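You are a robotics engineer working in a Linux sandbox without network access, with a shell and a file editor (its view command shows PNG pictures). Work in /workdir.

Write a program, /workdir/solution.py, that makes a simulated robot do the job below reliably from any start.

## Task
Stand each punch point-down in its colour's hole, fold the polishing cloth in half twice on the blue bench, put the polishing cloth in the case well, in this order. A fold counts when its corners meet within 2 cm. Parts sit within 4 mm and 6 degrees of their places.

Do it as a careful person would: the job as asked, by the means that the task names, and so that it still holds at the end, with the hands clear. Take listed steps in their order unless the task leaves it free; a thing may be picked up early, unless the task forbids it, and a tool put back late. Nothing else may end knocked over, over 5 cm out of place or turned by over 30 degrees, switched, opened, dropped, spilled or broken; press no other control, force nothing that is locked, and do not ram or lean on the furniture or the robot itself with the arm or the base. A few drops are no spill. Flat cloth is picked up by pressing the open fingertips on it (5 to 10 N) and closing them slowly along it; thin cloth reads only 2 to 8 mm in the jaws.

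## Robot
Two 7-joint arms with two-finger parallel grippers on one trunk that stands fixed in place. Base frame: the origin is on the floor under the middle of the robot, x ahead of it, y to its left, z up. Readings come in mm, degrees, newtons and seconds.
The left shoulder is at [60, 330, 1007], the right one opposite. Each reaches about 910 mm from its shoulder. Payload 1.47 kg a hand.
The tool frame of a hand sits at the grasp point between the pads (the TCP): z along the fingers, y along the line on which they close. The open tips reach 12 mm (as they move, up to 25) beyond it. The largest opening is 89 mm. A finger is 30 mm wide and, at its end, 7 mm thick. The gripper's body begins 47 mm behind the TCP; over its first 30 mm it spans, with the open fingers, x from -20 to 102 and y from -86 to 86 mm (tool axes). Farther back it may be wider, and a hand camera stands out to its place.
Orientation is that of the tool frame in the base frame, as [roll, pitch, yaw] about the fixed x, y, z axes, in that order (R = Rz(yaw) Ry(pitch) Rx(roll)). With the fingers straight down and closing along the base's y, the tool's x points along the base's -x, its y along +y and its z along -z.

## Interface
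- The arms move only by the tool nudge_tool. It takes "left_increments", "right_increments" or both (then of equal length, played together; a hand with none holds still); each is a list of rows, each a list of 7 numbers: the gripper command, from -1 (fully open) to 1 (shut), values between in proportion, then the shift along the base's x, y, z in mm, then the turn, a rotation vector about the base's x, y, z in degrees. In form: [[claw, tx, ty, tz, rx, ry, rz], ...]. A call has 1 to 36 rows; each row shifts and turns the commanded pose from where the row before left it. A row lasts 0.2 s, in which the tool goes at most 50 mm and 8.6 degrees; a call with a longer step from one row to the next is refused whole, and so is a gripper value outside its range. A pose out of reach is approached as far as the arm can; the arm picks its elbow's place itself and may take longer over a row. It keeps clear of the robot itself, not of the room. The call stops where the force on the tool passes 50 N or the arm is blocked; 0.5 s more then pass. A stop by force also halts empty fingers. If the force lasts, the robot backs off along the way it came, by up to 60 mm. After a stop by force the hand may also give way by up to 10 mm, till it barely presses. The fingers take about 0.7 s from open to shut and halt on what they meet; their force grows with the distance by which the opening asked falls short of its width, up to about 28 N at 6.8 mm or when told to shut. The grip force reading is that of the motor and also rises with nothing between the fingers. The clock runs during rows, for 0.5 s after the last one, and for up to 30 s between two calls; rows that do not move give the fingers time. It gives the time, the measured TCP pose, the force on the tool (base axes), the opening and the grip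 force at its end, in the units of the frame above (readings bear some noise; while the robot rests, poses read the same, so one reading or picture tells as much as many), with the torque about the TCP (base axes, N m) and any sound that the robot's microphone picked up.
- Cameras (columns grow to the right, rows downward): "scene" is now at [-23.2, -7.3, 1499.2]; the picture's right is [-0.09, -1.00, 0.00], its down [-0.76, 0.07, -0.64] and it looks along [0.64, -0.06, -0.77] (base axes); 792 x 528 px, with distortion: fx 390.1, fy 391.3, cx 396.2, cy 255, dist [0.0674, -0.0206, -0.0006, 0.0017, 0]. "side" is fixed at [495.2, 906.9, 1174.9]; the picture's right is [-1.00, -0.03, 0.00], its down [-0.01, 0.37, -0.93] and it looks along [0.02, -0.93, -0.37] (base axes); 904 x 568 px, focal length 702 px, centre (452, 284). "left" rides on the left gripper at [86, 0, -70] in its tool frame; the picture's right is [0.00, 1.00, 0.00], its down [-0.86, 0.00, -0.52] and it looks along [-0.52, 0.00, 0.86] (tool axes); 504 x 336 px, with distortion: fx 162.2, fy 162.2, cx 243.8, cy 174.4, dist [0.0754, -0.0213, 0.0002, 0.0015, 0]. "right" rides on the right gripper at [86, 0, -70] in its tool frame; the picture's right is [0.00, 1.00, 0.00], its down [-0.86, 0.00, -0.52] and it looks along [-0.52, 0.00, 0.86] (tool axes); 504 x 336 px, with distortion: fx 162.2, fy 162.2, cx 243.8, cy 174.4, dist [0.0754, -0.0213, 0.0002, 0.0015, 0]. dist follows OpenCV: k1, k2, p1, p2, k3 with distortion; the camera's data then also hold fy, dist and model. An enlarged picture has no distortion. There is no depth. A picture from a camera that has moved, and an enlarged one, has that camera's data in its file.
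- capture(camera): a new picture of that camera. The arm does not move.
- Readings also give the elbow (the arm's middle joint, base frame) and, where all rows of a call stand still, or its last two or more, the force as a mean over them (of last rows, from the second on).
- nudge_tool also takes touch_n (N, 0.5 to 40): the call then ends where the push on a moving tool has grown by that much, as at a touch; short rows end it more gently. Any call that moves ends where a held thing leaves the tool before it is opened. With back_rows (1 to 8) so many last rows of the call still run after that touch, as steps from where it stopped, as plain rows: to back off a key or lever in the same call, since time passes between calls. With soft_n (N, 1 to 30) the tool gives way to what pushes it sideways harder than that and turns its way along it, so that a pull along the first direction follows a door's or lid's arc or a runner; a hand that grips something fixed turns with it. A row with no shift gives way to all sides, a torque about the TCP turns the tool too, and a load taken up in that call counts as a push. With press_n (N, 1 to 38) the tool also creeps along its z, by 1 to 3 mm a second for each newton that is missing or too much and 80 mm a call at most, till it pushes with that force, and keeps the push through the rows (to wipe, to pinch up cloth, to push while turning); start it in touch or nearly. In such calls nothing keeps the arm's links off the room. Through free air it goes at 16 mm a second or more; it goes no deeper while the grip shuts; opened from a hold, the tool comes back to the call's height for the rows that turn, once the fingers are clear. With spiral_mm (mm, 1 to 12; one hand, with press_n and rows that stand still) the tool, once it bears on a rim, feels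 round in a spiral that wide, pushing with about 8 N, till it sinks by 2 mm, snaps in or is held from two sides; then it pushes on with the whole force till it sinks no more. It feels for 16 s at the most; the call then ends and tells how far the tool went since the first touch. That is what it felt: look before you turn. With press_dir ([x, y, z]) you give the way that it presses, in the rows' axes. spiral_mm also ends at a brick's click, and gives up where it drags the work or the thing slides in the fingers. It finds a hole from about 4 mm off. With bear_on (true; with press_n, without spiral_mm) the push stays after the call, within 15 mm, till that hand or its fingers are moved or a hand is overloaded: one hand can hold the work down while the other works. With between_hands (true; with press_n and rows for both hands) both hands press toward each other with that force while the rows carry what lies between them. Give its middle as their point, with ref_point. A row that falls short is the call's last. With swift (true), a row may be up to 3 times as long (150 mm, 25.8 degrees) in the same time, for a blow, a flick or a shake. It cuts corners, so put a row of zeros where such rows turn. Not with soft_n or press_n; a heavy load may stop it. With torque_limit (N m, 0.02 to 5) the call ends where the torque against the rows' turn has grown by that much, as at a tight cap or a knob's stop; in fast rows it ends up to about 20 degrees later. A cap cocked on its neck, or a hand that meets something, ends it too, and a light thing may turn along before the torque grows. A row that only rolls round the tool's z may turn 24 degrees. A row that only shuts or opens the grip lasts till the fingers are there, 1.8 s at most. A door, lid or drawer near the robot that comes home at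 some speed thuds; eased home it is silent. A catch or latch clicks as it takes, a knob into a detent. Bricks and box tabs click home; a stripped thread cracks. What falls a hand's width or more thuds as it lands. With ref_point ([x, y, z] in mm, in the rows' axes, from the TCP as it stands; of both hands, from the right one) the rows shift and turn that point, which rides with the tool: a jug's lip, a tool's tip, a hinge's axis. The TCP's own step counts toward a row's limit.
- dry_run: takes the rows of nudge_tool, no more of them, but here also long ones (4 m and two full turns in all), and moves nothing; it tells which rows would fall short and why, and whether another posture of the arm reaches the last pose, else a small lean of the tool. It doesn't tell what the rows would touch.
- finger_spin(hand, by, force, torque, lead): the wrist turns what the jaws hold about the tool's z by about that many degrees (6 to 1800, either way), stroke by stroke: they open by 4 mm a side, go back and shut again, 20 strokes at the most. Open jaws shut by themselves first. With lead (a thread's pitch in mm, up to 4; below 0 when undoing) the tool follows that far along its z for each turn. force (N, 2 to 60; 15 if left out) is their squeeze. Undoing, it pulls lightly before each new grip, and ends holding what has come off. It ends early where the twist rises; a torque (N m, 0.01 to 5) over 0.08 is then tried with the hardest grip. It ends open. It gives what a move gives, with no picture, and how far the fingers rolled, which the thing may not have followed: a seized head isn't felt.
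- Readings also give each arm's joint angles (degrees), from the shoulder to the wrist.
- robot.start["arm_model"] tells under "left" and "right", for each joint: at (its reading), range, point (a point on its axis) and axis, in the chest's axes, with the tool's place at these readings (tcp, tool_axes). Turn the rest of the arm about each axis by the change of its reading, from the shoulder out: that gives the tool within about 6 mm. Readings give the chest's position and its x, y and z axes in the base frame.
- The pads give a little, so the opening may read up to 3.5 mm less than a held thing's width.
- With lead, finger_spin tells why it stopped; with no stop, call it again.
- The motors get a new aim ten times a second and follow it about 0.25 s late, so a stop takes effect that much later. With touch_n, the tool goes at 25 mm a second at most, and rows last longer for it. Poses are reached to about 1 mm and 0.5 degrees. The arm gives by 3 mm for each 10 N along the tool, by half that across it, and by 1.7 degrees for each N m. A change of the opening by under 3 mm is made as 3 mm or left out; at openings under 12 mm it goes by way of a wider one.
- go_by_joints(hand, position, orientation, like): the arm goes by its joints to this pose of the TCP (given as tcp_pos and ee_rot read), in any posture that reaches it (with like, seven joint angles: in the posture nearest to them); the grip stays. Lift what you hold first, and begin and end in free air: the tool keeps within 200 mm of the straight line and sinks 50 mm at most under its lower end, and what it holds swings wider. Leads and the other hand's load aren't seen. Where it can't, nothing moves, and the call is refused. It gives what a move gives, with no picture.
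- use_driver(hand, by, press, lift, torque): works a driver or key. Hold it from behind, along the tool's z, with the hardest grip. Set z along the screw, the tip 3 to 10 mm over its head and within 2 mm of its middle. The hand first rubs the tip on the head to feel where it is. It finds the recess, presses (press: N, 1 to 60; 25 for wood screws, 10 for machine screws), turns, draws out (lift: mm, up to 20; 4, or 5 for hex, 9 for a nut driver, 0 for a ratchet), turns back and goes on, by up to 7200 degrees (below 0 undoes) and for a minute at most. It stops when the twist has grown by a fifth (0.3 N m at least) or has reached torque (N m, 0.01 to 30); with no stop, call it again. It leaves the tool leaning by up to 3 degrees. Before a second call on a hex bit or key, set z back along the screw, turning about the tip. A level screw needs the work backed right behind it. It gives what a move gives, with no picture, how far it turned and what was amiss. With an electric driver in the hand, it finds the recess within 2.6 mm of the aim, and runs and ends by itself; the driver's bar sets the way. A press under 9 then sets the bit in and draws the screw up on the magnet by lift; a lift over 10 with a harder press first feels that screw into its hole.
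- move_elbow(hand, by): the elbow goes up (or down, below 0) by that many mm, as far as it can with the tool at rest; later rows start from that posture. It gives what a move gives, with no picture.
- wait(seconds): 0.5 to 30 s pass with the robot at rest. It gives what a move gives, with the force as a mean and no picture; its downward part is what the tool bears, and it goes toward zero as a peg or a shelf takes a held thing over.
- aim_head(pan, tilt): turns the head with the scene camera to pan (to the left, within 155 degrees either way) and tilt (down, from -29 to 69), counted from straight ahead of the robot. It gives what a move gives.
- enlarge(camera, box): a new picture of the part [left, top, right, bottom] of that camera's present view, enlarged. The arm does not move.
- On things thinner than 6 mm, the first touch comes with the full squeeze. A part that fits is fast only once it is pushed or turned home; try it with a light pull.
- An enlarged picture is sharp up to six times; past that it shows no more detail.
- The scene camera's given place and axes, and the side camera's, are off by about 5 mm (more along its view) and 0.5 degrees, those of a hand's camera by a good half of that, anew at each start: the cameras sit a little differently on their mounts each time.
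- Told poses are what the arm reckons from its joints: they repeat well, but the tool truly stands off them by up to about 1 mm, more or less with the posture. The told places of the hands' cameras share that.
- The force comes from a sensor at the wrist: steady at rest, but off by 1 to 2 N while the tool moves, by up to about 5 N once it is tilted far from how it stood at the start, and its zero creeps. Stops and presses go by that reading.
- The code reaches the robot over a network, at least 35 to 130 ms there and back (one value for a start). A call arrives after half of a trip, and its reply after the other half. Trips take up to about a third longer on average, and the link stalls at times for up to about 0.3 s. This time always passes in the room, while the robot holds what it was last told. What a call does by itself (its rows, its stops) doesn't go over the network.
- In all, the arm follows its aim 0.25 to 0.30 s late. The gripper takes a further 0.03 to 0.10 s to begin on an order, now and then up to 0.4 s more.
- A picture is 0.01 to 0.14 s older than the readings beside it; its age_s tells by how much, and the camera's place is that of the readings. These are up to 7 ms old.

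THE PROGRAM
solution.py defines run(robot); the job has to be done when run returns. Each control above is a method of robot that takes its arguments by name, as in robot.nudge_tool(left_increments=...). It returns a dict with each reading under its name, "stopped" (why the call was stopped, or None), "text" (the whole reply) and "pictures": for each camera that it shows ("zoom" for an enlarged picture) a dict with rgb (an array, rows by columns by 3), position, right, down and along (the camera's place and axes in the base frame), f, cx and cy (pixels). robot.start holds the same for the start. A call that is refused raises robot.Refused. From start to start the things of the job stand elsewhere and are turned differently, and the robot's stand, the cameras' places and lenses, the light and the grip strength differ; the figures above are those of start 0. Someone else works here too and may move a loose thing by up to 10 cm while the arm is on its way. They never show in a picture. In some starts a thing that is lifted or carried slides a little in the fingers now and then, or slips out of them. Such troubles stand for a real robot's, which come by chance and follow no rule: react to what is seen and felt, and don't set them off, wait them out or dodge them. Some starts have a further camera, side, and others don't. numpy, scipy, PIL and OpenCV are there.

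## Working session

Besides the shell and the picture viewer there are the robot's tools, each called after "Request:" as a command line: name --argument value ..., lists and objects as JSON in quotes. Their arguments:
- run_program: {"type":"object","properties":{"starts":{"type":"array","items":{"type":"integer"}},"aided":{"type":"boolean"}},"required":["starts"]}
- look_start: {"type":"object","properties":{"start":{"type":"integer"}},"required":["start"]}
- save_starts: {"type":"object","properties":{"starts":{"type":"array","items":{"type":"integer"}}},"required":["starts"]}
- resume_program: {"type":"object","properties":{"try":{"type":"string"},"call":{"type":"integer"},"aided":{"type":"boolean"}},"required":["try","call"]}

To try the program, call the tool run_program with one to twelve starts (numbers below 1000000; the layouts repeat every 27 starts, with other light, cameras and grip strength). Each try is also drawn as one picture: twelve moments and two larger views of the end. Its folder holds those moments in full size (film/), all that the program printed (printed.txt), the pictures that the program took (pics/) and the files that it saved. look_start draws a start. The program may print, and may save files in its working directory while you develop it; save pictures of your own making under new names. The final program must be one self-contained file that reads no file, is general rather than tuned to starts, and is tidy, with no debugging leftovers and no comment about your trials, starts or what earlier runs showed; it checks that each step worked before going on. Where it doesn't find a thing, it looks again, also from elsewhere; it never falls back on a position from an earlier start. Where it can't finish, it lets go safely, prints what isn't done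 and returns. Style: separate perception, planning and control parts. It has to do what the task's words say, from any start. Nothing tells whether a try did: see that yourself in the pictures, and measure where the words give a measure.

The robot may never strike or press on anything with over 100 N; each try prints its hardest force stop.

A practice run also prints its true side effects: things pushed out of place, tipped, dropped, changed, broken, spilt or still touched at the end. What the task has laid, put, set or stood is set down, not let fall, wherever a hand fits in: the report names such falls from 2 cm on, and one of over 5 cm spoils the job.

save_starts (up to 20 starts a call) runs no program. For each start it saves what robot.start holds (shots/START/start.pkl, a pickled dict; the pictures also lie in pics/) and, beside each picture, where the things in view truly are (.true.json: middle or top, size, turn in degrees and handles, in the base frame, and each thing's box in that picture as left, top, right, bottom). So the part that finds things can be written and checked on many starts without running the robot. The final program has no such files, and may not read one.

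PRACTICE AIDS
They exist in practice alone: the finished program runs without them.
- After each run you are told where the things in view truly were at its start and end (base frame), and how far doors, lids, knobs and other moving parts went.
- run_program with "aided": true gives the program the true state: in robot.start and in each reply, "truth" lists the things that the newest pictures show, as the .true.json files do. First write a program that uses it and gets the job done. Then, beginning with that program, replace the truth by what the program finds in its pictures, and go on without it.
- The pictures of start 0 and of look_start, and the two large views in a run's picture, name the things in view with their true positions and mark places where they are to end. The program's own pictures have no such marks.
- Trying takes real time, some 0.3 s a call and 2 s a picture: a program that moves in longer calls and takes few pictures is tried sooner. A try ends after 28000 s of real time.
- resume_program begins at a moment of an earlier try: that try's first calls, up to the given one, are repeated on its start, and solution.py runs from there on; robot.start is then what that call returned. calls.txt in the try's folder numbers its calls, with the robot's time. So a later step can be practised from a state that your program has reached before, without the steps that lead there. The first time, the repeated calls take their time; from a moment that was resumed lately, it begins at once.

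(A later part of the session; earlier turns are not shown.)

```bash
cd /workdir; cat src/10_geometry.py src/20_camera.py src/30_cloth_seen.py src/50_plan_reach.py
```

```text
"""Punches into their holes, then the polishing cloth folded twice and laid in the case well.

Units are mm, degrees and newtons; places are in the robot's base frame.
The file has four parts: geometry, perception, planning and control.
"""
from collections import namedtuple
from copy import copy
from itertools import combinations, product

import cv2
import numpy as np
from scipy import ndimage, optimize
from scipy.sparse.csgraph import dijkstra
from scipy.spatial.transform import Rotation

LEFT, RIGHT = "left", "right"
SHOULDER = {LEFT: np.array([60.0, 330.0, 1007.0]), RIGHT: np.array([60.0, -330.0, 1007.0])}
OPEN = 89.0                 # widest opening of the jaws
TIP = 25.0                  # the shut fingertips stand this far beyond the TCP
CAMERA_IN_TOOL = np.array([86.0, 0.0, -70.0])
CAMERA_AXIS = np.array([-0.517, 0.0, 0.856])
DOWN = [0.0, 0.0, -1.0]

BENCH_Z = 740.0
CLOTH_SIDE = 295.0

COLOURS = ("white", "yellow", "orange", "red", "pink", "purple", "blue", "green", "black")
PUNCH_LENGTH = {colour: 112.0 + 4 * i for i, colour in enumerate(COLOURS)}
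PUNCH_RADIUS = 6.0
HEAD_RADIUS = 4.9           # of the flat on the head
SLEEVE = (9.0, 45.0)        # the coloured grip runs between these distances from the head
PITCH = 31.0                # spacing of the holes, in the case and in the rack
HOLE_TOP = BENCH_Z + 62
HOLE_FLOOR = BENCH_Z + 6    # also the floor of the case well
WELL_RIM = BENCH_Z + 32


# ----------------------------------------------------------------------------------------------
# Geometry
# ----------------------------------------------------------------------------------------------

Pose = namedtuple("Pose", "p R")


def unit(angle):
    return np.array([np.cos(np.radians(angle)), np.sin(np.radians(angle))])


def bearing(v):
    return float(np.degrees(np.arctan2(v[1], v[0])))


def wrap(angle, period=360.0):
    return (angle + period / 2) % period - period / 2


def nearest(angle, to, period):
    """The angle, changed by whole periods so that it lies closest to `to`."""
    return to + wrap(angle - to, period)


def length(v):
    return float(np.linalg.norm(v))


def at_height(xy, z):
    xy = np.asarray(xy, float)[..., :2]
    return np.concatenate([xy, np.broadcast_to(z, xy.shape[:-1])[..., None]], -1)


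def circle(centre, radius, z, count=8):
    return at_height(np.asarray(centre)[:2] + radius * unit(np.arange(count) * 360 / count).T, z)


def turn(axis, angle):
    return Rotation.from_euler(axis, angle, degrees=True).as_matrix()


def pointing_down(yaw, pitch=0.0, roll=0.0):
    """Tool axes with the camera side toward `yaw`; the fingers lean toward that side by `pitch`
    and toward yaw + 90 by `roll`."""
    return turn("z", yaw) @ turn("x", roll) @ turn("y", -pitch) @ np.diag([1.0, -1.0, -1.0])


def yaw_of(R):
    return float(np.degrees(np.arctan2(R[0, 1], -R[1, 1])))


def lean_of(R):
    return float(np.degrees(np.arccos(np.clip(-R[2, 2], -1, 1))))


def azimuth(hand, point):
    return bearing(np.asarray(point)[:2] - SHOULDER[hand][:2])


def tip_pose(xy, height, R):
    """The pose that puts the shut fingertips at xy, `height` above the bench."""
    return Pose(at_height(xy, BENCH_Z + height) - TIP * R[:, 2], R)


def tip_of(pose):
    return pose.p + TIP * pose.R[:, 2]


def tip_reach(opening):
    """How far the fingertips stand beyond the TCP at this opening; they swing on 55 mm links."""
    return np.sqrt(55.0 ** 2 - (opening / 2 - 9.0) ** 2) - 30.0


class Case:
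    """The gift case. Its own x runs along the holes from white to black; the well lies toward -y."""

    HALF_LENGTH, BAR_HALF_WIDTH, WELL_MIDDLE, WELL_FRONT = 148.0, 22.0, -113.0, -210.0
    RING = (7.7, 12.6)

    def __init__(self, middle, angle):
        self.middle, self.angle = np.asarray(middle, float), float(angle)
        self.axes = np.array([unit(angle), unit(angle + 90)])

    def place(self, local):
        return self.middle + np.asarray(local, float) @ self.axes

    def local(self, xy):
        return (np.asarray(xy, float)[..., :2] - self.middle) @ self.axes.T

    def hole(self, colour):
        return self.place([(COLOURS.index(colour) - 4) * PITCH, 0])

    @property
    def well(self):
        return self.place([0, self.WELL_MIDDLE])

    @property
    def corners(self):
        x, back, front = self.HALF_LENGTH, self.BAR_HALF_WIDTH, self.WELL_FRONT
        return self.place([[x, back], [-x, back], [-x, front], [x, front]])

    @property
    def bar(self):
        """Corners of the raised bar that has the holes."""
        return self.place(np.array([[1, 1], [-1, 1], [-1, -1], [1, -1]]) * [self.HALF_LENGTH, self.BAR_HALF_WIDTH])

    @property
    def left_end(self):
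        return float(self.corners[:, 1].max())


def head_height(colour):
    """Height of the head of a punch that stands in a hole."""
    return HOLE_FLOOR + PUNCH_LENGTH[colour]
# ----------------------------------------------------------------------------------------------
# Perception: pictures in, places out
# ----------------------------------------------------------------------------------------------

class Picture:
    """A picture with its camera."""

    def __init__(self, data):
        self.rgb = np.asarray(data["rgb"], np.float32)
        self.position = np.array(data["position"], float)
        self.axes = np.array([data["right"], data["down"], data["along"]], float)
        self.focal = np.array([data["f"], data.get("fy") or data["f"]], float)
        self.centre = np.array([data["cx"], data["cy"]], float)
        self.dist = data.get("dist")
        self.size = np.array(self.rgb.shape[1::-1])

    def project(self, points):
        local = (np.asarray(points, float) - self.position) @ self.axes.T
        depth = np.maximum(local[..., 2], 1e-3)
        x, y = local[..., 0] / depth, local[..., 1] / depth
        if self.dist is not None:
            k1, k2, p1, p2, k3 = self.dist
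            r = np.minimum(x * x + y * y, 4.0)
            gain = 1 + k1 * r + k2 * r ** 2 + k3 * r ** 3
            x, y = (x * gain + 2 * p1 * x * y + p2 * (r + 2 * x * x),
                    y * gain + p1 * (r + 2 * y * y) + 2 * p2 * x * y)
        return np.stack([x, y], -1) * self.focal + self.centre

    def meet(self, seen_at, other):
        """Where the rays to these points end on their level if the camera truly stands like `other`."""
        rays = (seen_at - self.position) @ self.axes.T @ other.axes
        return other.position + rays * ((seen_at[..., 2] - other.position[2]) / rays[..., 2])[..., None]

    def frame(self, points):
        """The smallest box of the picture's shape that holds the points."""
        uv = self.project(points)
        low, high = uv.min(0), uv.max(0)
        half = self.size / 2 * np.clip(((high - low) / self.size).max(), 1 / 6, 1)
        middle = np.clip((low + high) / 2, half, self.size - half)
        return [*(middle - half), *(middle + half)]

    def shifted(self, error):
        """The same picture, its camera moved (mm) and turned (degrees) along its own axes."""
        other = copy(self)
        other.position = self.position + error[:3] @ self.axes
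        other.axes = self.axes @ Rotation.from_rotvec(error[3:] @ self.axes, degrees=True).as_matrix().T
        return other

    def sample(self, points):
        """Colours at a grid of points in space; black outside the picture."""
        uv = np.clip(self.project(points), -9, 9999).astype(np.float32)
        return cv2.remap(self.rgb, uv[..., 0], uv[..., 1], cv2.INTER_LINEAR)


class TopView:
    """A picture redrawn on a level plane: rows run along x, columns along y."""

    def __init__(self, picture, centre, half, z, cell=1.0):
        count = int(2 * half / cell)
        self.cell = cell
        self.origin = np.asarray(centre, float)[:2] - (count - 1) * cell / 2
        self.xy = self.origin + cell * np.stack(np.indices((count, count)), -1)
        self.rgb = picture.sample(at_height(self.xy, z))

    def inside(self, points):
        """Mask of the convex patch that the points span."""
        cells = np.int32(np.round((points - self.origin) / self.cell))[:, ::-1]
        return cv2.fillConvexPoly(np.zeros(self.rgb.shape[:2], np.uint8), cv2.convexHull(cells.copy()), 1) > 0

    def contour(self, mask):
        """Counter-clockwise outline of the largest patch in the mask, or None."""
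        found, _ = cv2.findContours(mask.astype(np.uint8), cv2.RETR_EXTERNAL, cv2.CHAIN_APPROX_NONE)
        if not found:
            return None
        points = self.origin + self.cell * max(found, key=cv2.contourArea)[:, 0, ::-1]
        return points if cv2.contourArea(points.astype(np.float32), True) > 0 else points[::-1]


def best_match(view, image, pattern, angles, measure=cv2.TM_CCOEFF_NORMED):
    """(likeness, middle, angle) of the place where an image drawn on the view looks most like the pattern."""
    count = len(image)
    best = (-np.inf, None, None)
    for angle in angles:
        spin = cv2.getRotationMatrix2D(((count - 1) / 2,) * 2, float(angle), 1.0)
        turned = cv2.warpAffine(image, spin, (count, count), flags=cv2.WARP_INVERSE_MAP | cv2.INTER_LINEAR)
        _, likeness, _, corner = cv2.minMaxLoc(cv2.matchTemplate(turned, pattern, measure))
        if likeness > best[0]:
            column, row = spin @ [corner[0] + (pattern.shape[1] - 1) / 2, corner[1] + (pattern.shape[0] - 1) / 2, 1]
            best = (likeness, view.origin + view.cell * np.array([row, column]), float(angle))
    return best


def pattern_grid(half_length, half_width, cell):
    rows, columns = (np.arange(-int(half / cell), int(half / cell) + 1) * cell for half in (half_length, half_width))
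    return np.stack(np.meshgrid(rows, columns, indexing="ij"), -1)


def edge_strength(picture, points, normals):
    """0 to 1 for each set of points: how plainly the colour changes across them."""
    inside, outside = (np.sqrt(picture.sample(points + side * normals) + 12) for side in (-1, 1))
    return np.tanh(np.linalg.norm(inside - outside, axis=-1) / 2).mean(-1)


def snap(picture, points, normals, reach):
    """(strength, shift): the level shift, within reach, that lays a model's edges on the picture's."""
    shift = np.zeros(3)
    for half, step in ((reach, 0.5), (0.6, 0.1)):
        shifts = shift + at_height(pattern_grid(half, half, step).reshape(-1, 2), 0)
        strength = edge_strength(picture, points + shifts[:, None], normals)
        shift = shifts[np.argmax(strength)]
    return float(strength.max()), shift[:2]
def is_cloth(rgb):
    r, g, b = np.moveaxis(cv2.GaussianBlur(rgb, (0, 0), 0.7), -1, 0)
    return (g - b > 0.25 * g + 4) & (g > 0.62 * r)


Corner = namedtuple("Corner", "point inward index doubt")
Box = namedtuple("Box", "centre angle size")


class Outline:
    """The cloth's silhouette on the bench, as counter-clockwise points 1 mm apart."""

    def __init__(self, contour):
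        smooth = ndimage.gaussian_filter1d(contour, 1.2, axis=0, mode="wrap")
        closed = np.vstack([smooth, smooth[:1]])
        run = np.r_[0, np.cumsum(np.linalg.norm(np.diff(closed, axis=0), axis=1))]
        steps = np.arange(0, run[-1], 1.0)
        self.points = np.stack([np.interp(steps, run, closed[:, i]) for i in (0, 1)], 1)
        moments = cv2.moments(self.points.astype(np.float32))
        self.area = moments["m00"]
        self.centre = np.array([moments["m10"], moments["m01"]]) / self.area
        self.corners = self._corners()

    def arc(self, start, stop):
        return self.points.take(np.arange(start, stop), axis=0, mode="wrap")

    def _turning(self, span):
        ahead = np.roll(self.points, -span, 0) - self.points
        behind = self.points - np.roll(self.points, span, 0)
        return wrap(np.degrees(np.arctan2(*ahead.T[::-1]) - np.arctan2(*behind.T[::-1])))

    def _corners(self):
        """Convex bends of the outline. A real corner of the cloth is a crisp right angle with
        straight sides; `doubt` grows as a bend departs from that."""
        fine, medium, coarse = self._turning(8), self._turning(22), self._turning(45)
        strength = fine + medium
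        peaks = (strength == ndimage.maximum_filter1d(strength, 41, mode="wrap")) & (medium > 28)
        found = []
        for i in np.flatnonzero(peaks):
            ends = self.arc(i - 25, i + 26)[[0, -1]]
            chord = bearing(ends[1] - ends[0])
            doubt = (0.4 * abs(fine[i] - 82) + 0.4 * abs(medium[i] - 87) + 0.3 * abs(coarse[i] - 89))
            found.append(Corner(self.points[i], chord + 90, int(i), float(doubt)))
        return found

    def box(self, facing=0.0):
        """The smallest rectangle round the outline, its own x as near to `facing` as can be."""
        centre, size, angle = cv2.minAreaRect(self.points.astype(np.float32))
        quarters = round((facing - angle) / 90)
        return Box(np.array(centre), angle + 90 * quarters, np.roll(size, quarters))

    def lengthwise(self):
        """That rectangle with its own x along its longer sides."""
        box = self.box()
        return box if box.size[0] > box.size[1] else self.box(wrap(box.angle + 90, 180))

    def extreme(self, direction):
        return self.points[np.argmax(self.points @ unit(direction))]


def find_cloth(picture, around, half, case):
    """Outline of the cloth on the bench near `around`. What the case covers is left out."""
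    view = TopView(picture, around, half, BENCH_Z + 2, cell=max(0.5, half / 400))
    solid = np.r_[at_height(case.corners, BENCH_Z + 2), at_height(case.corners, WELL_RIM),
                  at_height(case.bar, HOLE_TOP)]
    drop = (solid[:, 2:] - BENCH_Z - 2) / (picture.position[2] - solid[:, 2:])
    shadow = solid[:, :2] + drop * (solid[:, :2] - picture.position[:2])
    covered = ndimage.binary_dilation(view.inside(shadow), iterations=int(5 / view.cell))
    contour = view.contour(ndimage.binary_opening(is_cloth(view.rgb) & ~covered, iterations=2))
    if contour is None or cv2.contourArea(contour.astype(np.float32)) < 0.06 * CLOTH_SIDE ** 2:
        return None
    return Outline(contour)


def is_flat(cloth):
    """Whether the outline is the full square, with no corner tucked in."""
    angle = cloth.box().angle
    corners = np.array([cloth.extreme(angle + 45 + 90 * k) for k in range(4)])
    sides = np.linalg.norm(corners - np.roll(corners, 1, 0), axis=1)
    note("flat?", "%.3f" % (cloth.area / CLOTH_SIDE ** 2), sides)
    return cloth.area > 0.915 * CLOTH_SIDE ** 2 and sides.min() > CLOTH_SIDE - 22


def is_folded(cloth, times):
    """Whether the outline is the trim rectangle of a cloth folded that often. Layers that miss one
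    another by 2 cm would widen it by at least 1 cm."""
    size = np.sort(cloth.box().size)
    excess = size - [CLOTH_SIDE / 2, CLOTH_SIDE / times]
    note("folded?", excess, "%.3f" % (cloth.area / size.prod()))
    return -14 < excess.min() and excess.max() < 14 and cloth.area > 0.9 * size.prod()


def middle_line(cloth, angle):
    """(centre, angle, length) of the line that halves the flat cloth, square to about that angle."""
    left, right = ((cloth.extreme(angle + side * 45) + cloth.extreme(angle + side * 135)) / 2 for side in (1, -1))
    return (left + right) / 2, bearing(left - right) - 90, length(left - right)


def find_bench_edge(picture, around, half):
    """The x of the bench's near edge."""
    view = TopView(picture, around, half, BENCH_Z, cell=half / 150)
    seen = view.rgb.sum(-1) > 0
    blue = ((unlike_bench(view.rgb) < 0.5) & seen).sum(1) / np.maximum(seen.sum(1), 1)
    rise = ndimage.gaussian_filter1d(blue, 3, order=1)
    return float(view.xy[np.argmax(rise), 0, 0]) if blue.max() - blue.min() > 0.4 else None


# ----------------------------------------------------------------------------------------------
# Planning: places in, poses out
# ----------------------------------------------------------------------------------------------

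WRIST_REACH = 618.0


def stretch(hand, pose):
    """Distance from the shoulder to the wrist that this pose asks for."""
    along = pose.R[:, 2]
    to_flange = pose.p - 247 * along - SHOULDER[hand]
    across = to_flange - along * (to_flange @ along)
    return length(to_flange - 76 * across / length(across))


def reachable(hand, pose, margin=0.0):
    swivel = abs(wrap(yaw_of(pose.R) - azimuth(hand, pose.p)))
    return stretch(hand, pose) < WRIST_REACH - margin and swivel < 150


def hand_boxes(opening):
    """The gripper as boxes (low, high) in the tool frame; it is the same on both sides of y = 0."""
    tip, gap = tip_reach(opening), opening / 2
    boxes = [((-15.5, gap, tip - far), (15.5, gap + 7 + 0.4 * far, tip - near))
             for near, far in ((0, 8), (8, 16), (16, 26), (26, 40), (40, 72))]
    boxes += [((-20, 0, -77), (20, gap + 44, -47)),      # knuckles
              ((20, 0, -100), (102, 48, -47)),           # camera
              ((-42, 0, -250), (42, 64, -77)),           # housing
              ((-80, 0, -165), (0, 35, -95))]            # connector
    return np.array(boxes, float)


def clearance(pose, opening, points):
    """Least distance from the gripper to the points."""
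    if len(points) == 0:
        return np.inf
    local = (points - pose.p) @ pose.R
    local[:, 1] = np.abs(local[:, 1])
    boxes = hand_boxes(opening)[:, None]
    outside = np.maximum(np.maximum(boxes[:, :, 0] - local, local - boxes[:, :, 1]), 0)
    return float(np.sqrt((outside ** 2).sum(-1).min()))


def punch_points(standing):
    """Points on the surface of standing punches, given as {colour: xy}."""
    rings = [circle(xy, PUNCH_RADIUS + 0.3, head_height(colour) - drop)
             for colour, xy in standing.items() for drop in (0, 7, 15, 30, 50)]
    return np.concatenate(rings) if rings else np.empty((0, 3))


def viewpoint(hand, target, distance, yaw, pitch):
    """A pose whose camera looks at the target from that distance, drawn in toward the arm if need be."""
    R = pointing_down(yaw, pitch)
    pose = Pose(np.asarray(target, float) - R @ (distance * CAMERA_AXIS + CAMERA_IN_TOOL), R)
    inward = -at_height(unit(azimuth(hand, pose.p)), 0)
    for _ in range(40):
        if stretch(hand, pose) < WRIST_REACH - 10:
            break
        pose = Pose(pose.p + 10 * inward, R)
    return pose
```

```bash
cd /workdir; cat src/52_plan_punch.py src/70_punches.py; cat dev/head.py dev/f3.py dev/p2.py dev/r6.py dev/ed.py
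```

```text
FINGER_ROOM = 19.0          # opening with which the fingers pass along a punch
CARRY_HEIGHT = HOLE_TOP + 16


class Hold(namedtuple("Hold", "pitch offset depth")):
    """How a punch sits between the pads: it leaves their end `offset` from the middle, `depth`
    below its head, and hangs upright while the fingers lean by `pitch`."""

    def pose(self, xy, head_z, yaw):
        R = pointing_down(yaw, self.pitch)
        return Pose(at_height(xy, head_z - self.depth) - R @ [self.offset, 0, TIP], R)

    def axis(self, pose):
        return (pose.p + pose.R @ [self.offset, 0, TIP])[:2]


def best_yaw(hold, colour, xy, obstacles, yaws):
    """(clearance, yaw) for working at a hole with this hold; no yaw if it is out of reach."""
    raised = CARRY_HEIGHT + PUNCH_LENGTH[colour]
    choices = [(min(clearance(hold.pose(xy, head_height(colour), yaw), FINGER_ROOM, obstacles), 7.0)
                - 0.004 * abs(wrap(yaw - azimuth(RIGHT, xy))), yaw)
               for yaw in yaws if reachable(RIGHT, hold.pose(xy, raised, yaw))]
    return max(choices, default=(-np.inf, None))


def yaw_at_rack(hold, colour, rack):
    """The jaws close across the rack's row, or nearly so."""
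    others = {c: xy for c, xy in rack.punches.items() if c != colour}
    along = nearest(rack.angle, azimuth(RIGHT, rack.punches[colour]), 180)
    return best_yaw(hold, colour, rack.punches[colour], punch_points(others), along + np.arange(-20, 21, 10))


def yaw_at_case(hold, colour, case, placed):
    hole = case.hole(colour)
    return best_yaw(hold, colour, hole, punch_points({c: case.hole(c) for c in placed}),
                    case.angle + np.arange(0, 360, 7.5))


def plan_hold(colour, rack, case, placed):
    """The deepest and most upright hold that reaches both holes and clears the other punches."""
    best_value, best = -np.inf, None
    for pitch in range(0, 56, 5):
        for offset, depth in product((0, -6, -11), (34, 28, 23, 19, 16)):
            hold = Hold(pitch, offset, depth)
            merit = 0.12 * depth + 0.06 * offset - 0.03 * pitch
            if merit + 5 <= best_value or offset + depth * np.sin(np.radians(pitch)) > 16:
                continue
            room = min(yaw_at_rack(hold, colour, rack)[0], yaw_at_case(hold, colour, case, placed)[0], 5)
            if room + merit > best_value:
                best_value, best = room + merit, hold
    return best


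def carry_route(start, goal, rows, standing):
    """Waypoints that take a hanging punch round the standing ones. `rows` holds (middle, angle) of
    the rack's and the case's row of holes."""
    nodes = [start, goal]
    for end, (middle, angle) in zip((start, goal), rows):
        nodes += [end + side * 45 * unit(angle + 90) for side in (-1, 1)]
        nodes += [middle + along * unit(angle) + across * unit(angle + 90)
                  for along, across in product((-170, 170), (-45, 45))]
    farthest = max(length(end - SHOULDER[RIGHT][:2]) for end in (start, goal)) + 20
    nodes = np.array([node for node in nodes if length(node - SHOULDER[RIGHT][:2]) < farthest])
    cost = np.zeros((len(nodes),) * 2)
    for i, k in combinations(range(len(nodes)), 2):
        line = np.linspace(nodes[i], nodes[k], 80)
        gap = min((np.linalg.norm(line - xy, axis=1).min() for xy in standing), default=np.inf)
        cost[i, k] = length(nodes[i] - nodes[k]) + 20 + 200 * max(0, 29 - gap)
    previous = dijkstra(cost, directed=False, indices=1, return_predecessors=True)[1]
    route = [previous[0]]
    while route[-1] != 1:
        route.append(previous[route[-1]])
    return nodes[route]


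class PunchJob:
    """Moves the punches from the rack into their holes, longest first, with the right hand."""

    APPROACH_OPENING = 30.0

    def __init__(self, rig, bench):
        self.rig, self.bench = rig, bench

    def do(self):
        self.bench.locate_rack()
        for colour in sorted(COLOURS, key=PUNCH_LENGTH.get, reverse=True):
            for _ in range(5):
                if self.transfer(colour):
                    self.bench.placed.append(colour)
                    break
                self.bench.locate_rack()
            else:
                raise Failed(f"the {colour} punch does not stand in its hole")

    def holding(self):
        return 7 < self.rig.width(RIGHT) < 16

    def transfer(self, colour):
        bench = self.bench
        if colour not in bench.rack.punches:
            return False
        hold = plan_hold(colour, bench.rack, bench.case, bench.placed)
        if hold is None:
            raise Failed(f"the {colour} punch or its hole is out of reach")
        note(colour, hold)
        return self.pick(colour, hold) and self.place(colour, hold)

    def see_punch(self, colour, xy, reach):
        points = np.r_[circle(xy, 16 + reach, head_height(colour)), circle(xy, 16 + reach, HOLE_TOP)]
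        return find_punch(self.rig.look(RIGHT, points), colour, xy, reach)

    def pick(self, colour, hold):
        rig, rack, top = self.rig, self.bench.rack, head_height(colour)
        yaw = yaw_at_rack(hold, colour, rack)[1]
        self.bench.travel(RIGHT, hold.pose(rack.punches[colour], top + hold.depth + 15, yaw),
                          opening=self.APPROACH_OPENING)
        xy = self.see_punch(colour, rack.punches[colour], 7)
        note(" hover", None if xy is None else xy - rack.punches[colour])
        if xy is None:
            return False
        grasp = hold.pose(xy, top, yaw)
        rig.go(RIGHT, hold.pose(xy, top + hold.depth + 5, yaw), grasp, touch_n=8)
        if not rig.arrived(RIGHT, grasp, 3):
            return False
        rig.jaws([RIGHT], 0)
        if not self.holding():
            rig.jaws([RIGHT], FINGER_ROOM)
            return False
        rig.go(RIGHT, hold.pose(xy, CARRY_HEIGHT + PUNCH_LENGTH[colour], yaw), step=25)
        return self.holding()

    def place(self, colour, hold):
        rig, bench, top = self.rig, self.bench, head_height(colour)
        carried = CARRY_HEIGHT + PUNCH_LENGTH[colour]
        for _ in range(4):
            case = bench.case
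            yaw = yaw_at_case(hold, colour, case, bench.placed)[1]
            standing = [xy for c, xy in bench.rack.punches.items() if c != colour and c not in bench.placed]
            standing += [case.hole(c) for c in bench.placed]
            route = carry_route(hold.axis(rig.pose(RIGHT)), case.hole(colour),
                                [bench.rack[:2], (case.middle, case.angle)], standing)
            yaws = [yaw_of(rig.pose(RIGHT).R)] * (len(route) > 2) + [yaw] * len(route)
            rig.go(RIGHT, *[hold.pose(xy, carried, y) for xy, y in zip(route, yaws)], step=35)
            if not self.holding():
                return False
            hole = find_hole(rig.look(RIGHT, circle(route[-1], 32, HOLE_TOP)), colour, route[-1], 9)
            note(" over", len(route), None if hole is None else hole - route[-1], colour)
            if hole is None:
                rig.go(RIGHT, rig.raised(RIGHT, 20))
                bench.locate_case(RIGHT)
            elif self.insert(hold, hole, top, yaw):
                rig.jaws([RIGHT], FINGER_ROOM)
                rig.go(RIGHT, hold.pose(hole, top + hold.depth + 25, yaw), step=30)
                bench.case = Case(case.middle + hole - route[-1], case.angle)
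                seen = self.see_punch(colour, hole, 5)
                note(" done", None if seen is None else seen - hole, colour)
                return seen is not None
            else:
                rig.go(RIGHT, hold.pose(hole, carried, yaw), step=25)
        return False

    def insert(self, hold, xy, top, yaw):
        """Lowers the punch by feel until it stands on the floor of the hole."""
        rig = self.rig
        seated = hold.pose(xy, top, yaw)
        rig.go(RIGHT, hold.pose(xy, top + HOLE_TOP - HOLE_FLOOR + 10, yaw))
        free, aim = rig.force(RIGHT), seated.p - [0, 0, 3]
        for attempt in range(5):
            before = rig.pose(RIGHT).p[2]
            touched = rig.go(RIGHT, Pose(aim, seated.R), touch_n=7)
            above, push = rig.pose(RIGHT).p[2] - seated.p[2], rig.force(RIGHT) - free
            note(" insert", round(above, 1), push)
            stuck = before - rig.pose(RIGHT).p[2] < 2
            if not self.holding():
                return False
            if not touched or above < 4 or (stuck and above < 22):
                return True
            if stuck:
                rig.go(RIGHT, rig.raised(RIGHT, 2))
                rig.jaws([RIGHT], 0, 0, press_n=8, press_dir=DOWN, spiral_mm=4 + 2 * attempt)
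                note(" spiral", rig.state["text"][:300])
                aim[:2] = rig.pose(RIGHT).p[:2]
            else:
                aim[:2] += np.clip(0.3 * push[:2], -1.5, 1.5)
        return False


# ---- DEV ----
import pickle, time, sys
class Spy:
    def __init__(s, robot):
        s.r=robot; s.Refused=robot.Refused; s.log=[]; s.t0=time.time(); s.tag=''; s.truth={}; s.n=0
        s.start=robot.start if 'left_tcp_pos' in robot.start else robot.wait(seconds=0.5); s.last=s.start; s.note(robot.start)
    def note(s,r):
        for t in r.get('truth') or []: s.truth[t['name']]=t
    def __getattr__(s,name):
        def call(**k):
            r=getattr(s.r,name)(**k); s.note(r); s.n+=1
            if 'left_tcp_pos' in r:
                s.last=r
                if r['stopped'] and 'touch_n' not in k and 'held thing' not in r['stopped']: print('STOPPED',s.n,r['time_s'],r['stopped'][:150])
            if name in('capture','enlarge'):
                f=sys._getframe(1); names=[]
                while f: names.append(f.f_code.co_name); f=f.f_back
                who=next((n for n in names if n not in('capture','look','call','<listcomp>','<lambda>','look_down','view_cloth','locate_cloth','shove','_picture')),'')
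                s.log.append(dict(tag=(s.tag or who),n=s.n,cam=k['camera'],pic=list(r['pictures'].values())[0],truth=r.get('truth'),state={a:b for a,b in s.last.items() if a not in('pictures','truth','text','arm_model')}))
            return r
        return call
    def show(s,h,tag=''):
        L=s.last; print(tag,'#%d'%s.n,L['time_s'],h[0],L[h+'_tcp_pos'],'F',L[h+'_contact_force'],'w',L[h+'_gripper_width'],L[h+'_finger_force'])
    def save(s): pickle.dump(s.log,open('log.pkl','wb'))
def true_case(T):
    c=T['gift case']; return Case(np.array(c['centre'][:2])+94*unit(c['yaw']+90),c['yaw'])
def true_punches(T): return {c:np.array(T[c+' grip punch']['centre'][:2]) for c in COLOURS if c+' grip punch' in T}
def run(robot):
    global S
    S=Spy(robot)
    try: trial(S)
    except Failed as e: print('FAILED',e)
    finally: S.save(); print('sim',S.last['time_s'],'real %.0f'%(time.time()-S.t0),'calls',S.n)
def note(*a):
    out=[]; t=S.truth.get('polishing cloth')
    if a[0].startswith('cloth') and t:
        K=np.array(t['own_corners']); D=sorted(round(length(K[i]-K[j])) for i in range(4) for j in range(i))
        a=a+('| open %.2f top %d'%(t['lies_open'],t['top_z']-740),'d',D if D[0]<30 else [D[0],D[-2],D[-1]], ' '.join('%d,%d,%d'%(k[0],k[1],k[2]-740) for k in K) if D[-1]<60 else [int(k[2]-740) for k in K] if t['lies_open']>.9 or D[0]<30 else '', t['centre'] if 'well' in a[0] else '')
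    for x in a:
        if isinstance(x,str) and x in COLOURS and x+' grip punch' in S.truth and a[0]==' over':
            t=S.truth[x+' grip punch']; out.append('true foot %s tilt %s'%(t['foot_top_z'][0],t['tilt']))
        elif isinstance(x,np.ndarray): out.append(str(x.round(1).tolist()))
        elif isinstance(x,float): out.append('%.1f'%x)
        else: out.append(str(x))
    print('#%d %.0f'%(S.n,S.last['time_s']),*out)
def peek(h):
    L=S.last; S.tag='peek'; p=np.array(L[h+'_tcp_pos']); w=Picture(S.r.start['pictures']['scene']) if 'pictures' in S.r.start and 'scene' in S.r.start['pictures'] else Picture(S.capture(camera='scene')['pictures']['scene'])
    S.enlarge(camera='scene',box=[int(e) for e in w.frame(np.r_[circle(p,90,p[2]),circle(p,170 if p[2]>900 else 90,740)])]); S.tag=''
def trial(S):
    rig=Rig(S); b=Bench(rig); rig.rest(RIGHT,PARK[RIGHT]); b.locate_case(LEFT); b.calibrate(LEFT)
    ClothJob(rig,b).do()
def trial(S):
    rig=Rig(S); bench=Bench(rig)
    rig.rest(LEFT,PARK[LEFT]); bench.locate_case(RIGHT); bench.calibrate(RIGHT)
    try: PunchJob(rig,bench).do()
    except Failed as e: print('FAILED',e)
    rig.rest(RIGHT,PARK[RIGHT]); rig.capture('scene')
def trial(S):
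    rig=Rig(S); b=Bench(rig); H=Handling(rig); rig.look('scene',circle([600,300],400,740)); b.case=true_case(S.truth); b.edge=S.truth['blue bench']['top'][0]-424
    J=ClothJob(rig,b); b.locate_cloth([b.edge+200,600],150)
    J.stow()
import re
class F:
    def __init__(s,n):
        import glob; s.p=glob.glob(f'/workdir/src/{n}*.py')[0]; s.t=open(s.p).read()
    def __enter__(s): return s
    def __exit__(s,*a):
        if a[0] is None: open(s.p,'w').write(s.t)
    def sub(s,a,b):
        assert a in s.t,(s.p,a); s.t=s.t.replace(a,b)
    def get(s,name):
        m=re.search(r'^def %s\(.*?(?=^def |^class |^[A-Z#]|\Z)'%name,s.t,re.S|re.M) or re.search(r'^    def %s\(.*?(?=^    def |^\S|\Z)'%name,s.t,re.S|re.M)
        return m.group(0)
    def put(s,name,new):
        old=s.get(name); tail=old[len(old.rstrip('\n')):]; s.t=s.t.replace(old,new.strip('\n')+tail if new else '')
    def after(s,name,new):
        old=s.get(name); gap='\n\n' if old.startswith(' ') else '\n\n\n'; body=old.rstrip('\n'); s.t=s.t.replace(old,body+gap+new.strip('\n')+old[len(body):])
```

```bash
cd /workdir; cat src/25_case_seen.py; cat dev/show.py dev/ch.py; nproc
```

```text
def unlike_bench(rgb):
    """0 on the blue bench, rising to 1 on grey and on warm colours."""
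    r, _, b = np.moveaxis(cv2.GaussianBlur(rgb, (0, 0), 0.8), -1, 0)
    blueness = (b - r) / (b + r + 30)
    typical = np.percentile(blueness[b > 0], 80) if (b > 0).any() else 0
    return np.where(b > 0, np.clip((typical - blueness) / 0.18, 0, 1), 1).astype(np.float32)


RING_RGB = {"white": (200, 192, 186), "yellow": (205, 162, 85), "orange": (208, 112, 55), "red": (175, 55, 38),
            "pink": (200, 140, 152), "purple": (100, 70, 132), "blue": (50, 95, 158), "green": (62, 128, 62),
            "black": (50, 45, 42)}
SLEEVE_RGB = {"white": (160, 155, 147), "yellow": (130, 92, 5), "orange": (168, 68, 3), "red": (110, 8, 4),
              "pink": (172, 102, 124), "purple": (46, 28, 68), "blue": (6, 55, 108), "green": (11, 87, 34),
              "black": (15, 14, 14)}
WOOD_RGB = (112, 74, 50)


def case_pattern(cell):
    grid = pattern_grid(Case.HALF_LENGTH, Case.BAR_HALF_WIDTH - 2, cell / 3)
    pattern = np.full(grid.shape[:2] + (3,), WOOD_RGB, np.float32)
    for colour in COLOURS:
        radius = np.linalg.norm(grid - Case([0, 0], 0).hole(colour), axis=-1)
        pattern[radius < Case.RING[1]] = RING_RGB[colour]
        pattern[radius < Case.RING[0]] = (25, 15, 10)
    return cv2.resize(pattern, None, fx=1 / 3, fy=1 / 3, interpolation=cv2.INTER_AREA)


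def rim_edges(xy, radii):
    """Points on circles round a hole, with the short normals across which to compare."""
    outward = circle([0, 0], 1, 0, 40)
    points = [at_height(xy, HOLE_TOP) + radius * outward for radius in radii]
    return np.concatenate(points), 0.7 * np.concatenate([outward] * len(radii))


def fit_edges(picture, points, normals, middle, angle, reach):
    """(middle, angle) that lay the edges of a thing, given in its own frame, on those in the picture."""
    def placed(middle, angle):
        R = turn("z", angle)
        return points @ R.T + at_height(middle, 0), normals @ R.T

    guesses = [(*snap(picture, *(a[::3] for a in placed(middle, angle + off)), reach), angle + off)
               for off in np.arange(-2, 2.1, 0.5)]
    _, shift, angle = max(guesses, key=lambda guess: guess[0])
    start = np.array([*(middle + shift), 2 * angle])
    fit = optimize.minimize(lambda p: -edge_strength(picture, *(a[None] for a in placed(p[:2], p[2] / 2)))[0],
                            start, method="Nelder-Mead", options=dict(
                                initial_simplex=start + np.vstack([np.zeros(3), 0.5 * np.eye(3)]), xatol=0.05))
    return fit.x[:2], fit.x[2] / 2


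def row_edges(radii):
    """The rims of a row of nine holes, in the row's own frame."""
    rims = [rim_edges([k * PITCH, 0], radii) for k in range(-4, 5)]
    return [np.concatenate(part) for part in zip(*rims)]


def find_case(picture, around, half):
    view = TopView(picture, around, half + Case.HALF_LENGTH, HOLE_TOP, cell=3.0)
    likeness, middle, angle = best_match(view, view.rgb, case_pattern(view.cell), np.arange(0, 360, 3))
    return Case(*fit_edges(picture, *row_edges(Case.RING), middle, angle, 3.0)) if likeness > 0.42 else None


def find_hole(picture, colour, near, reach):
    """The middle of that colour's ring, if it lies within reach of `near`."""
    strength, shift = snap(picture, *rim_edges(near, Case.RING), reach)
    return near + shift if strength > 0.42 else None


def mount_error(sightings):
    """How a hand's camera sits off its told place, from pictures of the rings taken in different poses.
    `sightings` pairs each picture with the case as found in it."""
    rings = [(picture, colour, at_height(xy, HOLE_TOP)) for picture, case in sightings for colour in COLOURS
             if (xy := find_hole(picture, colour, case.hole(colour), 2.0)) is not None]

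    def misfit(p):
        true = Case(p[6:8], p[8])
        off = [picture.meet(seen, picture.shifted(p[:6]))[:2] - true.hole(colour) for picture, colour, seen in rings]
        return np.r_[np.ravel(off) / 0.8, p[:3] / 2.0, p[3:6] / 0.3]

    last = sightings[-1][1]
    fit = optimize.least_squares(misfit, [*np.zeros(6), *last.middle, last.angle], loss="soft_l1")
    return fit.x[:6], Case(fit.x[6:8], fit.x[8])


Rack = namedtuple("Rack", "middle angle punches")
RACK_HOLE_RADIUS = 7.8


def rack_pattern(cell):
    grid = np.abs(pattern_grid(166, 40, cell))
    inside = np.clip((np.array([150.0, 25.0]) - grid) / cell + 0.5, 0, 1)
    return inside.prod(-1).astype(np.float32)


def locate_rack(picture, around, half):
    """(middle, angle) of the rack: the one long, narrow thing on the bench."""
    view = TopView(picture, around, half + 170, HOLE_TOP, 4.0)
    solid = cv2.morphologyEx(unlike_bench(view.rgb), cv2.MORPH_CLOSE, np.ones((5, 5)))
    narrow = cv2.morphologyEx(solid, cv2.MORPH_TOPHAT, cv2.getStructuringElement(cv2.MORPH_ELLIPSE, (29, 29)))
    narrow[np.linalg.norm(view.xy - around, axis=-1) > half + 150] = 0
    fit, middle, angle = best_match(view, narrow, rack_pattern(view.cell), np.arange(-90, 90, 3), cv2.TM_CCOEFF)
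    if fit < 0.3 * 300 * 50 / view.cell ** 2 / 2:
        return None
    view = TopView(picture, middle, 200, HOLE_TOP, 1.0)
    return best_match(view, unlike_bench(view.rgb), rack_pattern(view.cell), angle + np.arange(-6, 6.1, 0.5),
                      cv2.TM_CCOEFF)[1:]


def tint(rgb):
    """A colour as a point that shade and glare move little: its hue, and a share of its brightness."""
    hue, saturation, value = cv2.cvtColor(np.float32([[rgb]]) + 4, cv2.COLOR_RGB2HSV)[0, 0]
    return np.r_[1.5 * unit(hue) * np.clip((saturation - 0.15) / 0.35, 0, 1), 0.4 * np.log(value)]


def sleeve_mismatch(picture, colour, xy):
    """How unlike that colour's sleeve the picture is where the sleeve of a punch standing at xy would be."""
    heights = head_height(colour) - np.linspace(SLEEVE[0] + 6, SLEEVE[1] - 4, 12)
    toward = PUNCH_RADIUS * unit(bearing(picture.position[:2] - xy) + np.array([-25, 0, 25])).T
    seen = picture.sample(at_height(np.tile(xy + toward[:, None], (1, 12, 1)), heights))
    return length(tint(np.median(seen.reshape(-1, 3), 0)) - tint(SLEEVE_RGB[colour]))


def find_rack(picture, around, half, colours):
    """The rack, with the places of those punches among `colours` that stand in it."""
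    located = locate_rack(picture, around, half)
    if located is None:
        return None
    middle, angle = fit_edges(picture, *row_edges([RACK_HOLE_RADIUS]), *located, 13.0)
    slots = middle + np.outer(np.arange(-4, 5) * PITCH, unit(angle))
    fits = [[snap(picture, *punch_edges(picture, colour, xy), 3.0) for xy in slots] for colour in colours]
    doubt = np.array([[sleeve_mismatch(picture, colour, xy + shift) + 2 * (1 - strength)
                       for xy, (strength, shift) in zip(slots, row)] for colour, row in zip(colours, fits)])
    pairs = zip(*optimize.linear_sum_assignment(np.minimum(doubt, 1.4)))
    return Rack(middle, angle, {colours[i]: slots[k] + fits[i][k][1] for i, k in pairs if doubt[i, k] < 1.4})


def punch_edges(picture, colour, xy):
    """The edges that the camera sees on a standing punch: its sides, its head and the sleeve's ends."""
    top, facing = head_height(colour), bearing(picture.position[:2] - xy)
    points, normals = [], []
    for side in (-1, 1):
        outward = np.r_[unit(facing + side * 86), 0]
        for drop in np.linspace(2, SLEEVE[1], 24):
            points.append(at_height(xy, top - drop) + (PUNCH_RADIUS + 0.1) * outward)
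            normals.append(0.5 * outward)
    for outward in circle([0, 0], 1, 0, 32):
        points.append(at_height(xy, top) + HEAD_RADIUS * outward)
        normals.append(0.5 * outward)
    for drop, angle in product(SLEEVE, np.linspace(-65, 65, 12)):
        outward = np.r_[unit(facing + angle), 0]
        points.append(at_height(xy, top - drop) + PUNCH_RADIUS * outward)
        normals.append(0.5 * outward)
    return np.array(points), np.array(normals)


def find_punch(picture, colour, near, reach):
    """Where that colour's punch stands upright and fully down, if within reach of `near`."""
    strength, shift = snap(picture, *punch_edges(picture, colour, near), reach)
    return near + shift if strength > 0.5 and sleeve_mismatch(picture, colour, near + shift) < 1.6 else None
#!/usr/bin/env python3
import sys,glob,os,re; sys.path.insert(0,'/workdir/dev')
from vis import *
run=sys.argv[1]; cols=int(sys.argv[2]); w=int(sys.argv[3]); pat=sys.argv[4] if len(sys.argv)>4 else '.'
ims=[]
for d in sorted(glob.glob(f'/workdir/runs/{run}*')):
    n=os.path.basename(d)
    if not os.path.exists(d+'/log.pkl'): continue
    L=load(n); L=[e for e,nx in zip(L,L[1:]+[None]) if not(nx and nx['n']==e['n']+1 and nx['tag']==e['tag'] and nx['cam']==e['cam'] and e['pic'].get('dist') is not None)]
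    ims+=[marked(e,n[9:]) for e in L if re.search(pat,e['tag']) and not(e['tag']=='start' and e['cam']=='scene')]
sheet(ims,cols,w,'/workdir/v/a.png')
def truth_cloth(S,tag,rig=None,h=LEFT):
    if rig is not None:
        S.tag=tag; c=np.array(S.truth['polishing cloth']['centre'],float) if 'polishing cloth' in S.truth else np.array([550,350,740.])
        h=tip_of(rig.pose(h)); rig.look('scene',np.r_[circle(c,170,BENCH_Z),circle(h,120,h[2])]); S.tag=''
    t=S.truth.get('polishing cloth')
    if not t: return
    K=np.array(t['own_corners']); d=lambda i,j:round(length(K[i]-K[j]))
    print('#%d %.0f'%(S.n,S.last['time_s']),tag,' '.join('%d,%d,%d'%(k[0],k[1],k[2]-740) for k in K),'open',t['lies_open'],'top',t['top_z']-740,'d',[d(0,1),d(1,2),d(2,3),d(3,0),d(0,2),d(1,3)])
def setup(S,calib=True):
    rig=Rig(S); b=Bench(rig); rig.rest(RIGHT,PARK[RIGHT]); b.locate_case(LEFT)
    if calib: b.calibrate(LEFT)
    b.locate_edge(); T=S.truth
    if 'gift case' in T: note('case err',b.case.middle-true_case(T).middle,'edge',b.edge,T['blue bench']['top'][0]-b.edge)
    return rig,b,Handling(rig)
def see(S,b,c,tag,r=250):
    S.tag=tag; o=b.locate_cloth(c,r); S.tag=''; truth_cloth(S,tag); K=np.array(S.truth['polishing cloth']['own_corners'])[:,:2] if 'polishing cloth' in S.truth else np.zeros((1,2))
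    print('    area %.3f'%(o.area/CLOTH_SIDE**2),'box',o.box().size.round(),'corners',' '.join('%d@%.0f:%.0f'%(np.argmin(np.linalg.norm(K-k.point,axis=1)),np.linalg.norm(K-k.point,axis=1).min(),k.doubt) for k in o.corners))
    return o
2
```

```bash
cd /workdir; ls runs | tr '\n' ' '; echo; cat runs/022_start5/printed.txt | cut -c1-220 | tail -40; ls runs/022_start5; cat runs/051_start8/printed.txt | cut -c1-250
```

```text
003_start5 004_start5 005_start1 005_start4 005_start9 006_start0 006_start10 006_start16 006_start2 006_start20 006_start26 006_start7 006_start8 007_start16 007_start26 007_start7 008_start2 008_start25 008_start7 009_start25 010_start16 010_start2 010_start7 011_start16 011_start25 011_start7 012_start16 012_start26 012_start7 013_start7 014_start7 015_start16 015_start26 015_start7 016_start16 017_start16 018_start16 019_start16 020_start16 021_start16 022_start0 022_start20 022_start5 023_start11 023_start47 023_start5 024_start16 025_start16 026_start11 026_start7 026_start8 027_start0 027_start11 027_start8 028_start11 029_start10 030_start10 030_start11 030_start20 031_start10 031_start11 031_start20 032_start10 033_start10 034_start10 035_start10 036_start10 037_start10 038_start10 039_start10 040_start0 040_start12 040_start8 041_start12 042_start12 043_start8 044_start0 045_start8 046_start0 046_start11 046_start8 047_start0 048_start11 049_start11 050_start0 051_start8 
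cal #9 13.1 r [658.9, -54.7, 961.9] F [-0.2, 0.3, -0.1] w 88.9 0.1
cal #11 16.0 r [730.7, -85.8, 970.3] F [0.3, 0.3, -0.1] w 88.9 0.0
cal #13 19.6 r [695.6, -152.8, 961.2] F [0.1, 0.1, 0.0] w 88.9 0.0
black Hold(pitch=5, offset=0, depth=34) -3.0291948079437425 9.5
down #17 25.0 r [505.0, -311.2, 880.4] F [-0.4, -0.2, 0.0] w 29.6 0.1
grip #18 26.2 r [505.1, -311.1, 880.8] F [0.0, 0.1, 0.0] w 11.7 22.5
STOPPED 19 27.4 stopped in row 3 (right hand): the held thing left the tool; the commanded pose is now the measured one
lift #19 27.4 r [505.8, -312.5, 952.6] F [0.1, -0.1, -0.1] w 0.0 18.5
over #20 30.0 r [732.4, -194.5, 948.7] F [-0.1, -0.1, -0.1] w 0.0 18.4
{'name': 'black grip punch', 'centre': [508.0, -312.0, 818.0], 'size': [12.0, 12.0, 144.0], 'yaw': -108.0, 'tilt': 0, 'foot_top_z': [746.0, 890.0]}
in #24 34.4 r [732.6, -195.3, 875.5] F [-0.1, -0.1, 0.1] w 0.0 18.9
None [ 732.59910387 -194.8770062   880.90486745]
{'name': 'black grip punch', 'centre': [508.0, -312.0, 818.0], 'size': [12.0, 12.0, 144.0], 'yaw': -108.0, 'tilt': 0, 'foot_top_z': [746.0, 890.0]} [ 734.74811522 -194.51738503]
green Hold(pitch=15, offset=-6, depth=34) -13.029194807943746 69.5
down #30 41.0 r [627.8, -338.7, 876.7] F [-0.1, -0.1, 0.2] w 30.0 0.1
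grip #31 42.2 r [627.8, -338.9, 876.7] F [-0.1, -0.5, 0.1] w 12.1 23.2
lift #32 43.4 r [628.1, -338.8, 949.5] F [0.0, -0.1, -1.3] w 12.1 23.1
over #33 46.6 r [742.2, -165.3, 946.1] F [0.4, 0.5, 0.9] w 12.1 23.0
{'name': 'green grip punch', 'centre': [743.0, -163.0, 884.0], 'size': [12.0, 12.0, 140.0], 'yaw': -21.0, 'tilt': 1, 'foot_top_z': [814.0, 954.0]}
in #36 50.4 r [742.1, -165.5, 876.7] F [1.1, -0.1, 0.9] w 12.1 22.6
stopped in row 2 (right hand): the force on the tool changed by as much as was asked; the commanded pose now lies on the row's line, as far along as the tool got [ 741.48523553 -164.94409291  877.70105993]
{'name': 'green grip punch', 'centre': [744.0, -165.0, 816.0], 'size': [12.0, 12.0, 140.0], 'yaw': -21.0, 'tilt': 0, 'foot_top_z': [746.0, 886.0]} [ 741.72159791 -164.31191302]
blue Hold(pitch=15, offset=-11, depth=34) -13.02919480794374 54.5
down #42 59.2 r [573.5, -327.3, 875.3] F [-0.4, 0.0, 0.1] w 30.0 0.2
grip #43 60.2 r [573.4, -327.3, 875.3] F [-0.3, -0.1, 0.2] w 12.1 22.3
lift #44 61.4 r [572.6, -326.5, 946.8] F [-0.2, 0.1, -0.9] w 12.1 23.3
over #45 64.3 r [751.3, -129.2, 941.8] F [-0.5, 0.1, -1.1] w 12.1 22.8
{'name': 'blue grip punch', 'centre': [749.0, -136.0, 879.0], 'size': [12.0, 12.0, 136.0], 'yaw': -35.0, 'tilt': 0, 'foot_top_z': [811.0, 947.0]}
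in #48 67.8 r [751.9, -131.6, 875.8] F [0.7, 1.1, 4.2] w 12.1 23.2
None [ 751.10773178 -130.72402879  874.99515515]
{'name': 'blue grip punch', 'centre': [750.0, -135.0, 814.0], 'size': [12.0, 12.0, 136.0], 'yaw': -35.0, 'tilt': 1, 'foot_top_z': [746.0, 882.0]} [ 748.69508059 -134.10644102]
sim 70.2 real 124 calls 51
calls.txt
film
film.png
log.pkl
pics
printed.txt
solution.py
#5 230 cloth [637.2, 595.5] | open 0.28 top 18 d [9, 9, 13, 18, 20, 27] 701,663,9 717,661,1 690,664,2 697,659,2 
#5 230 lay right [92.0, 180.0, 10.8, 28.1, 133.9]
#11 241 cloth [487.9, 202.0] | open 0.27 top 9 d [8, 8, 12, 19, 20, 27] 546,273,9 563,272,1 536,273,2 543,270,2 
#17 251 cloth [485.3, 91.6] | open 0.27 top 9 d [8, 9, 12, 20, 20, 28] 541,163,9 559,162,1 531,163,2 539,159,2 
#21 265  hold (14.5, 24.1)
#27 273 cloth over | open 0.09 top 185 d [6, 27, 38, 40, 42, 43] 789,-13,62 786,-7,36 766,17,61 763,21,57 
#30 276 cloth laid | open 0.21 top 47 d [7, 12, 19, 44, 51, 61] [7, 7, 9, 9] 
#36 283 cloth well [705.0, -79.3] | open 0.26 top 33 d [7, 12, 19, 44, 50, 61] [7, 7, 9, 9] [704.0, -101.0, 753.0]
sim 283.1 real 152 calls 36
```

```bash
cd /workdir; cat dev/vis.py; cat dev/lib.py; python dev/show.py 051_start8 3 500; cat runs/051_start8/calls.txt | cut -c1-160 | sed -n 130,146p
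```

```text
import sys,pickle,numpy as np,cv2
sys.path.insert(0,'/workdir/dev')
from base import project
def load(run): return pickle.load(open(f'/workdir/runs/{run}/log.pkl','rb'))
def cloth_of(e):
    t=[t for t in (e['truth'] or []) if t['name']=='polishing cloth']; return t[0] if t else None
def marked(e,label=''):
    im=np.ascontiguousarray(e['pic']['rgb']).copy(); t=cloth_of(e)
    if t and 'own_corners' in t:
        for i,(u,v) in enumerate(project(e['pic'],np.array(t['own_corners']))):
            if abs(u)<5000 and abs(v)<5000:
                cv2.circle(im,(int(u),int(v)),4,(255,0,0),1); cv2.putText(im,str(i),(int(u)+5,int(v)),0,0.5,(255,0,0),1)
        label+=' %.2f'%t['lies_open']
    cv2.putText(im,label+' '+e['tag'],(3,14),0,0.5,(255,255,255),1); return im
def sheet(ims,cols,w,out):
    ims=[cv2.resize(i,(w,int(i.shape[0]*w/i.shape[1])),interpolation=cv2.INTER_AREA) for i in ims]
    h=max(i.shape[0] for i in ims); W=np.zeros((h*((len(ims)+cols-1)//cols),w*cols,3),np.uint8)
    for k,i in enumerate(ims): W[h*(k//cols):h*(k//cols)+i.shape[0],w*(k%cols):w*(k%cols+1)]=i
    cv2.imwrite(out,W[:,:,::-1])
import glob,json,pickle
_src=''.join(open(f).read() for f in sorted(glob.glob('/workdir/src/*.py')))
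exec(compile(_src,'SRC','exec'))
def things(s):
    T={}
    for f in glob.glob(f'/workdir/shots/{s}/pics/*.true.json')+glob.glob(f'/workdir/shots/{(s+27)%54}/pics/*.true.json'):
        for t in json.load(open(f))['things']: T[t['name']]=t
    return T
def true_case(T):
    c=T['gift case']; return Case(np.array(c['centre'][:2])+94*unit(c['yaw']+90),c['yaw'])
def true_punches(T): return {c:np.array(T[c+' grip punch']['centre'][:2]) for c in COLOURS if c+' grip punch' in T}
130 244.3 s nudge_tool
131 245.6 s nudge_tool
132 247.2 s nudge_tool
133 248.2 s nudge_tool
134 251.3 s nudge_tool
135 251.4 s enlarge
136 254.3 s nudge_tool
137 259.2 s nudge_tool
138 262.0 s nudge_tool
139 264.8 s nudge_tool
140 264.8 s capture
141 264.9 s enlarge
142 268.6 s nudge_tool
143 272.7 s nudge_tool
144 272.8 s capture
145 272.9 s enlarge
146 276.0 s nudge_tool
```

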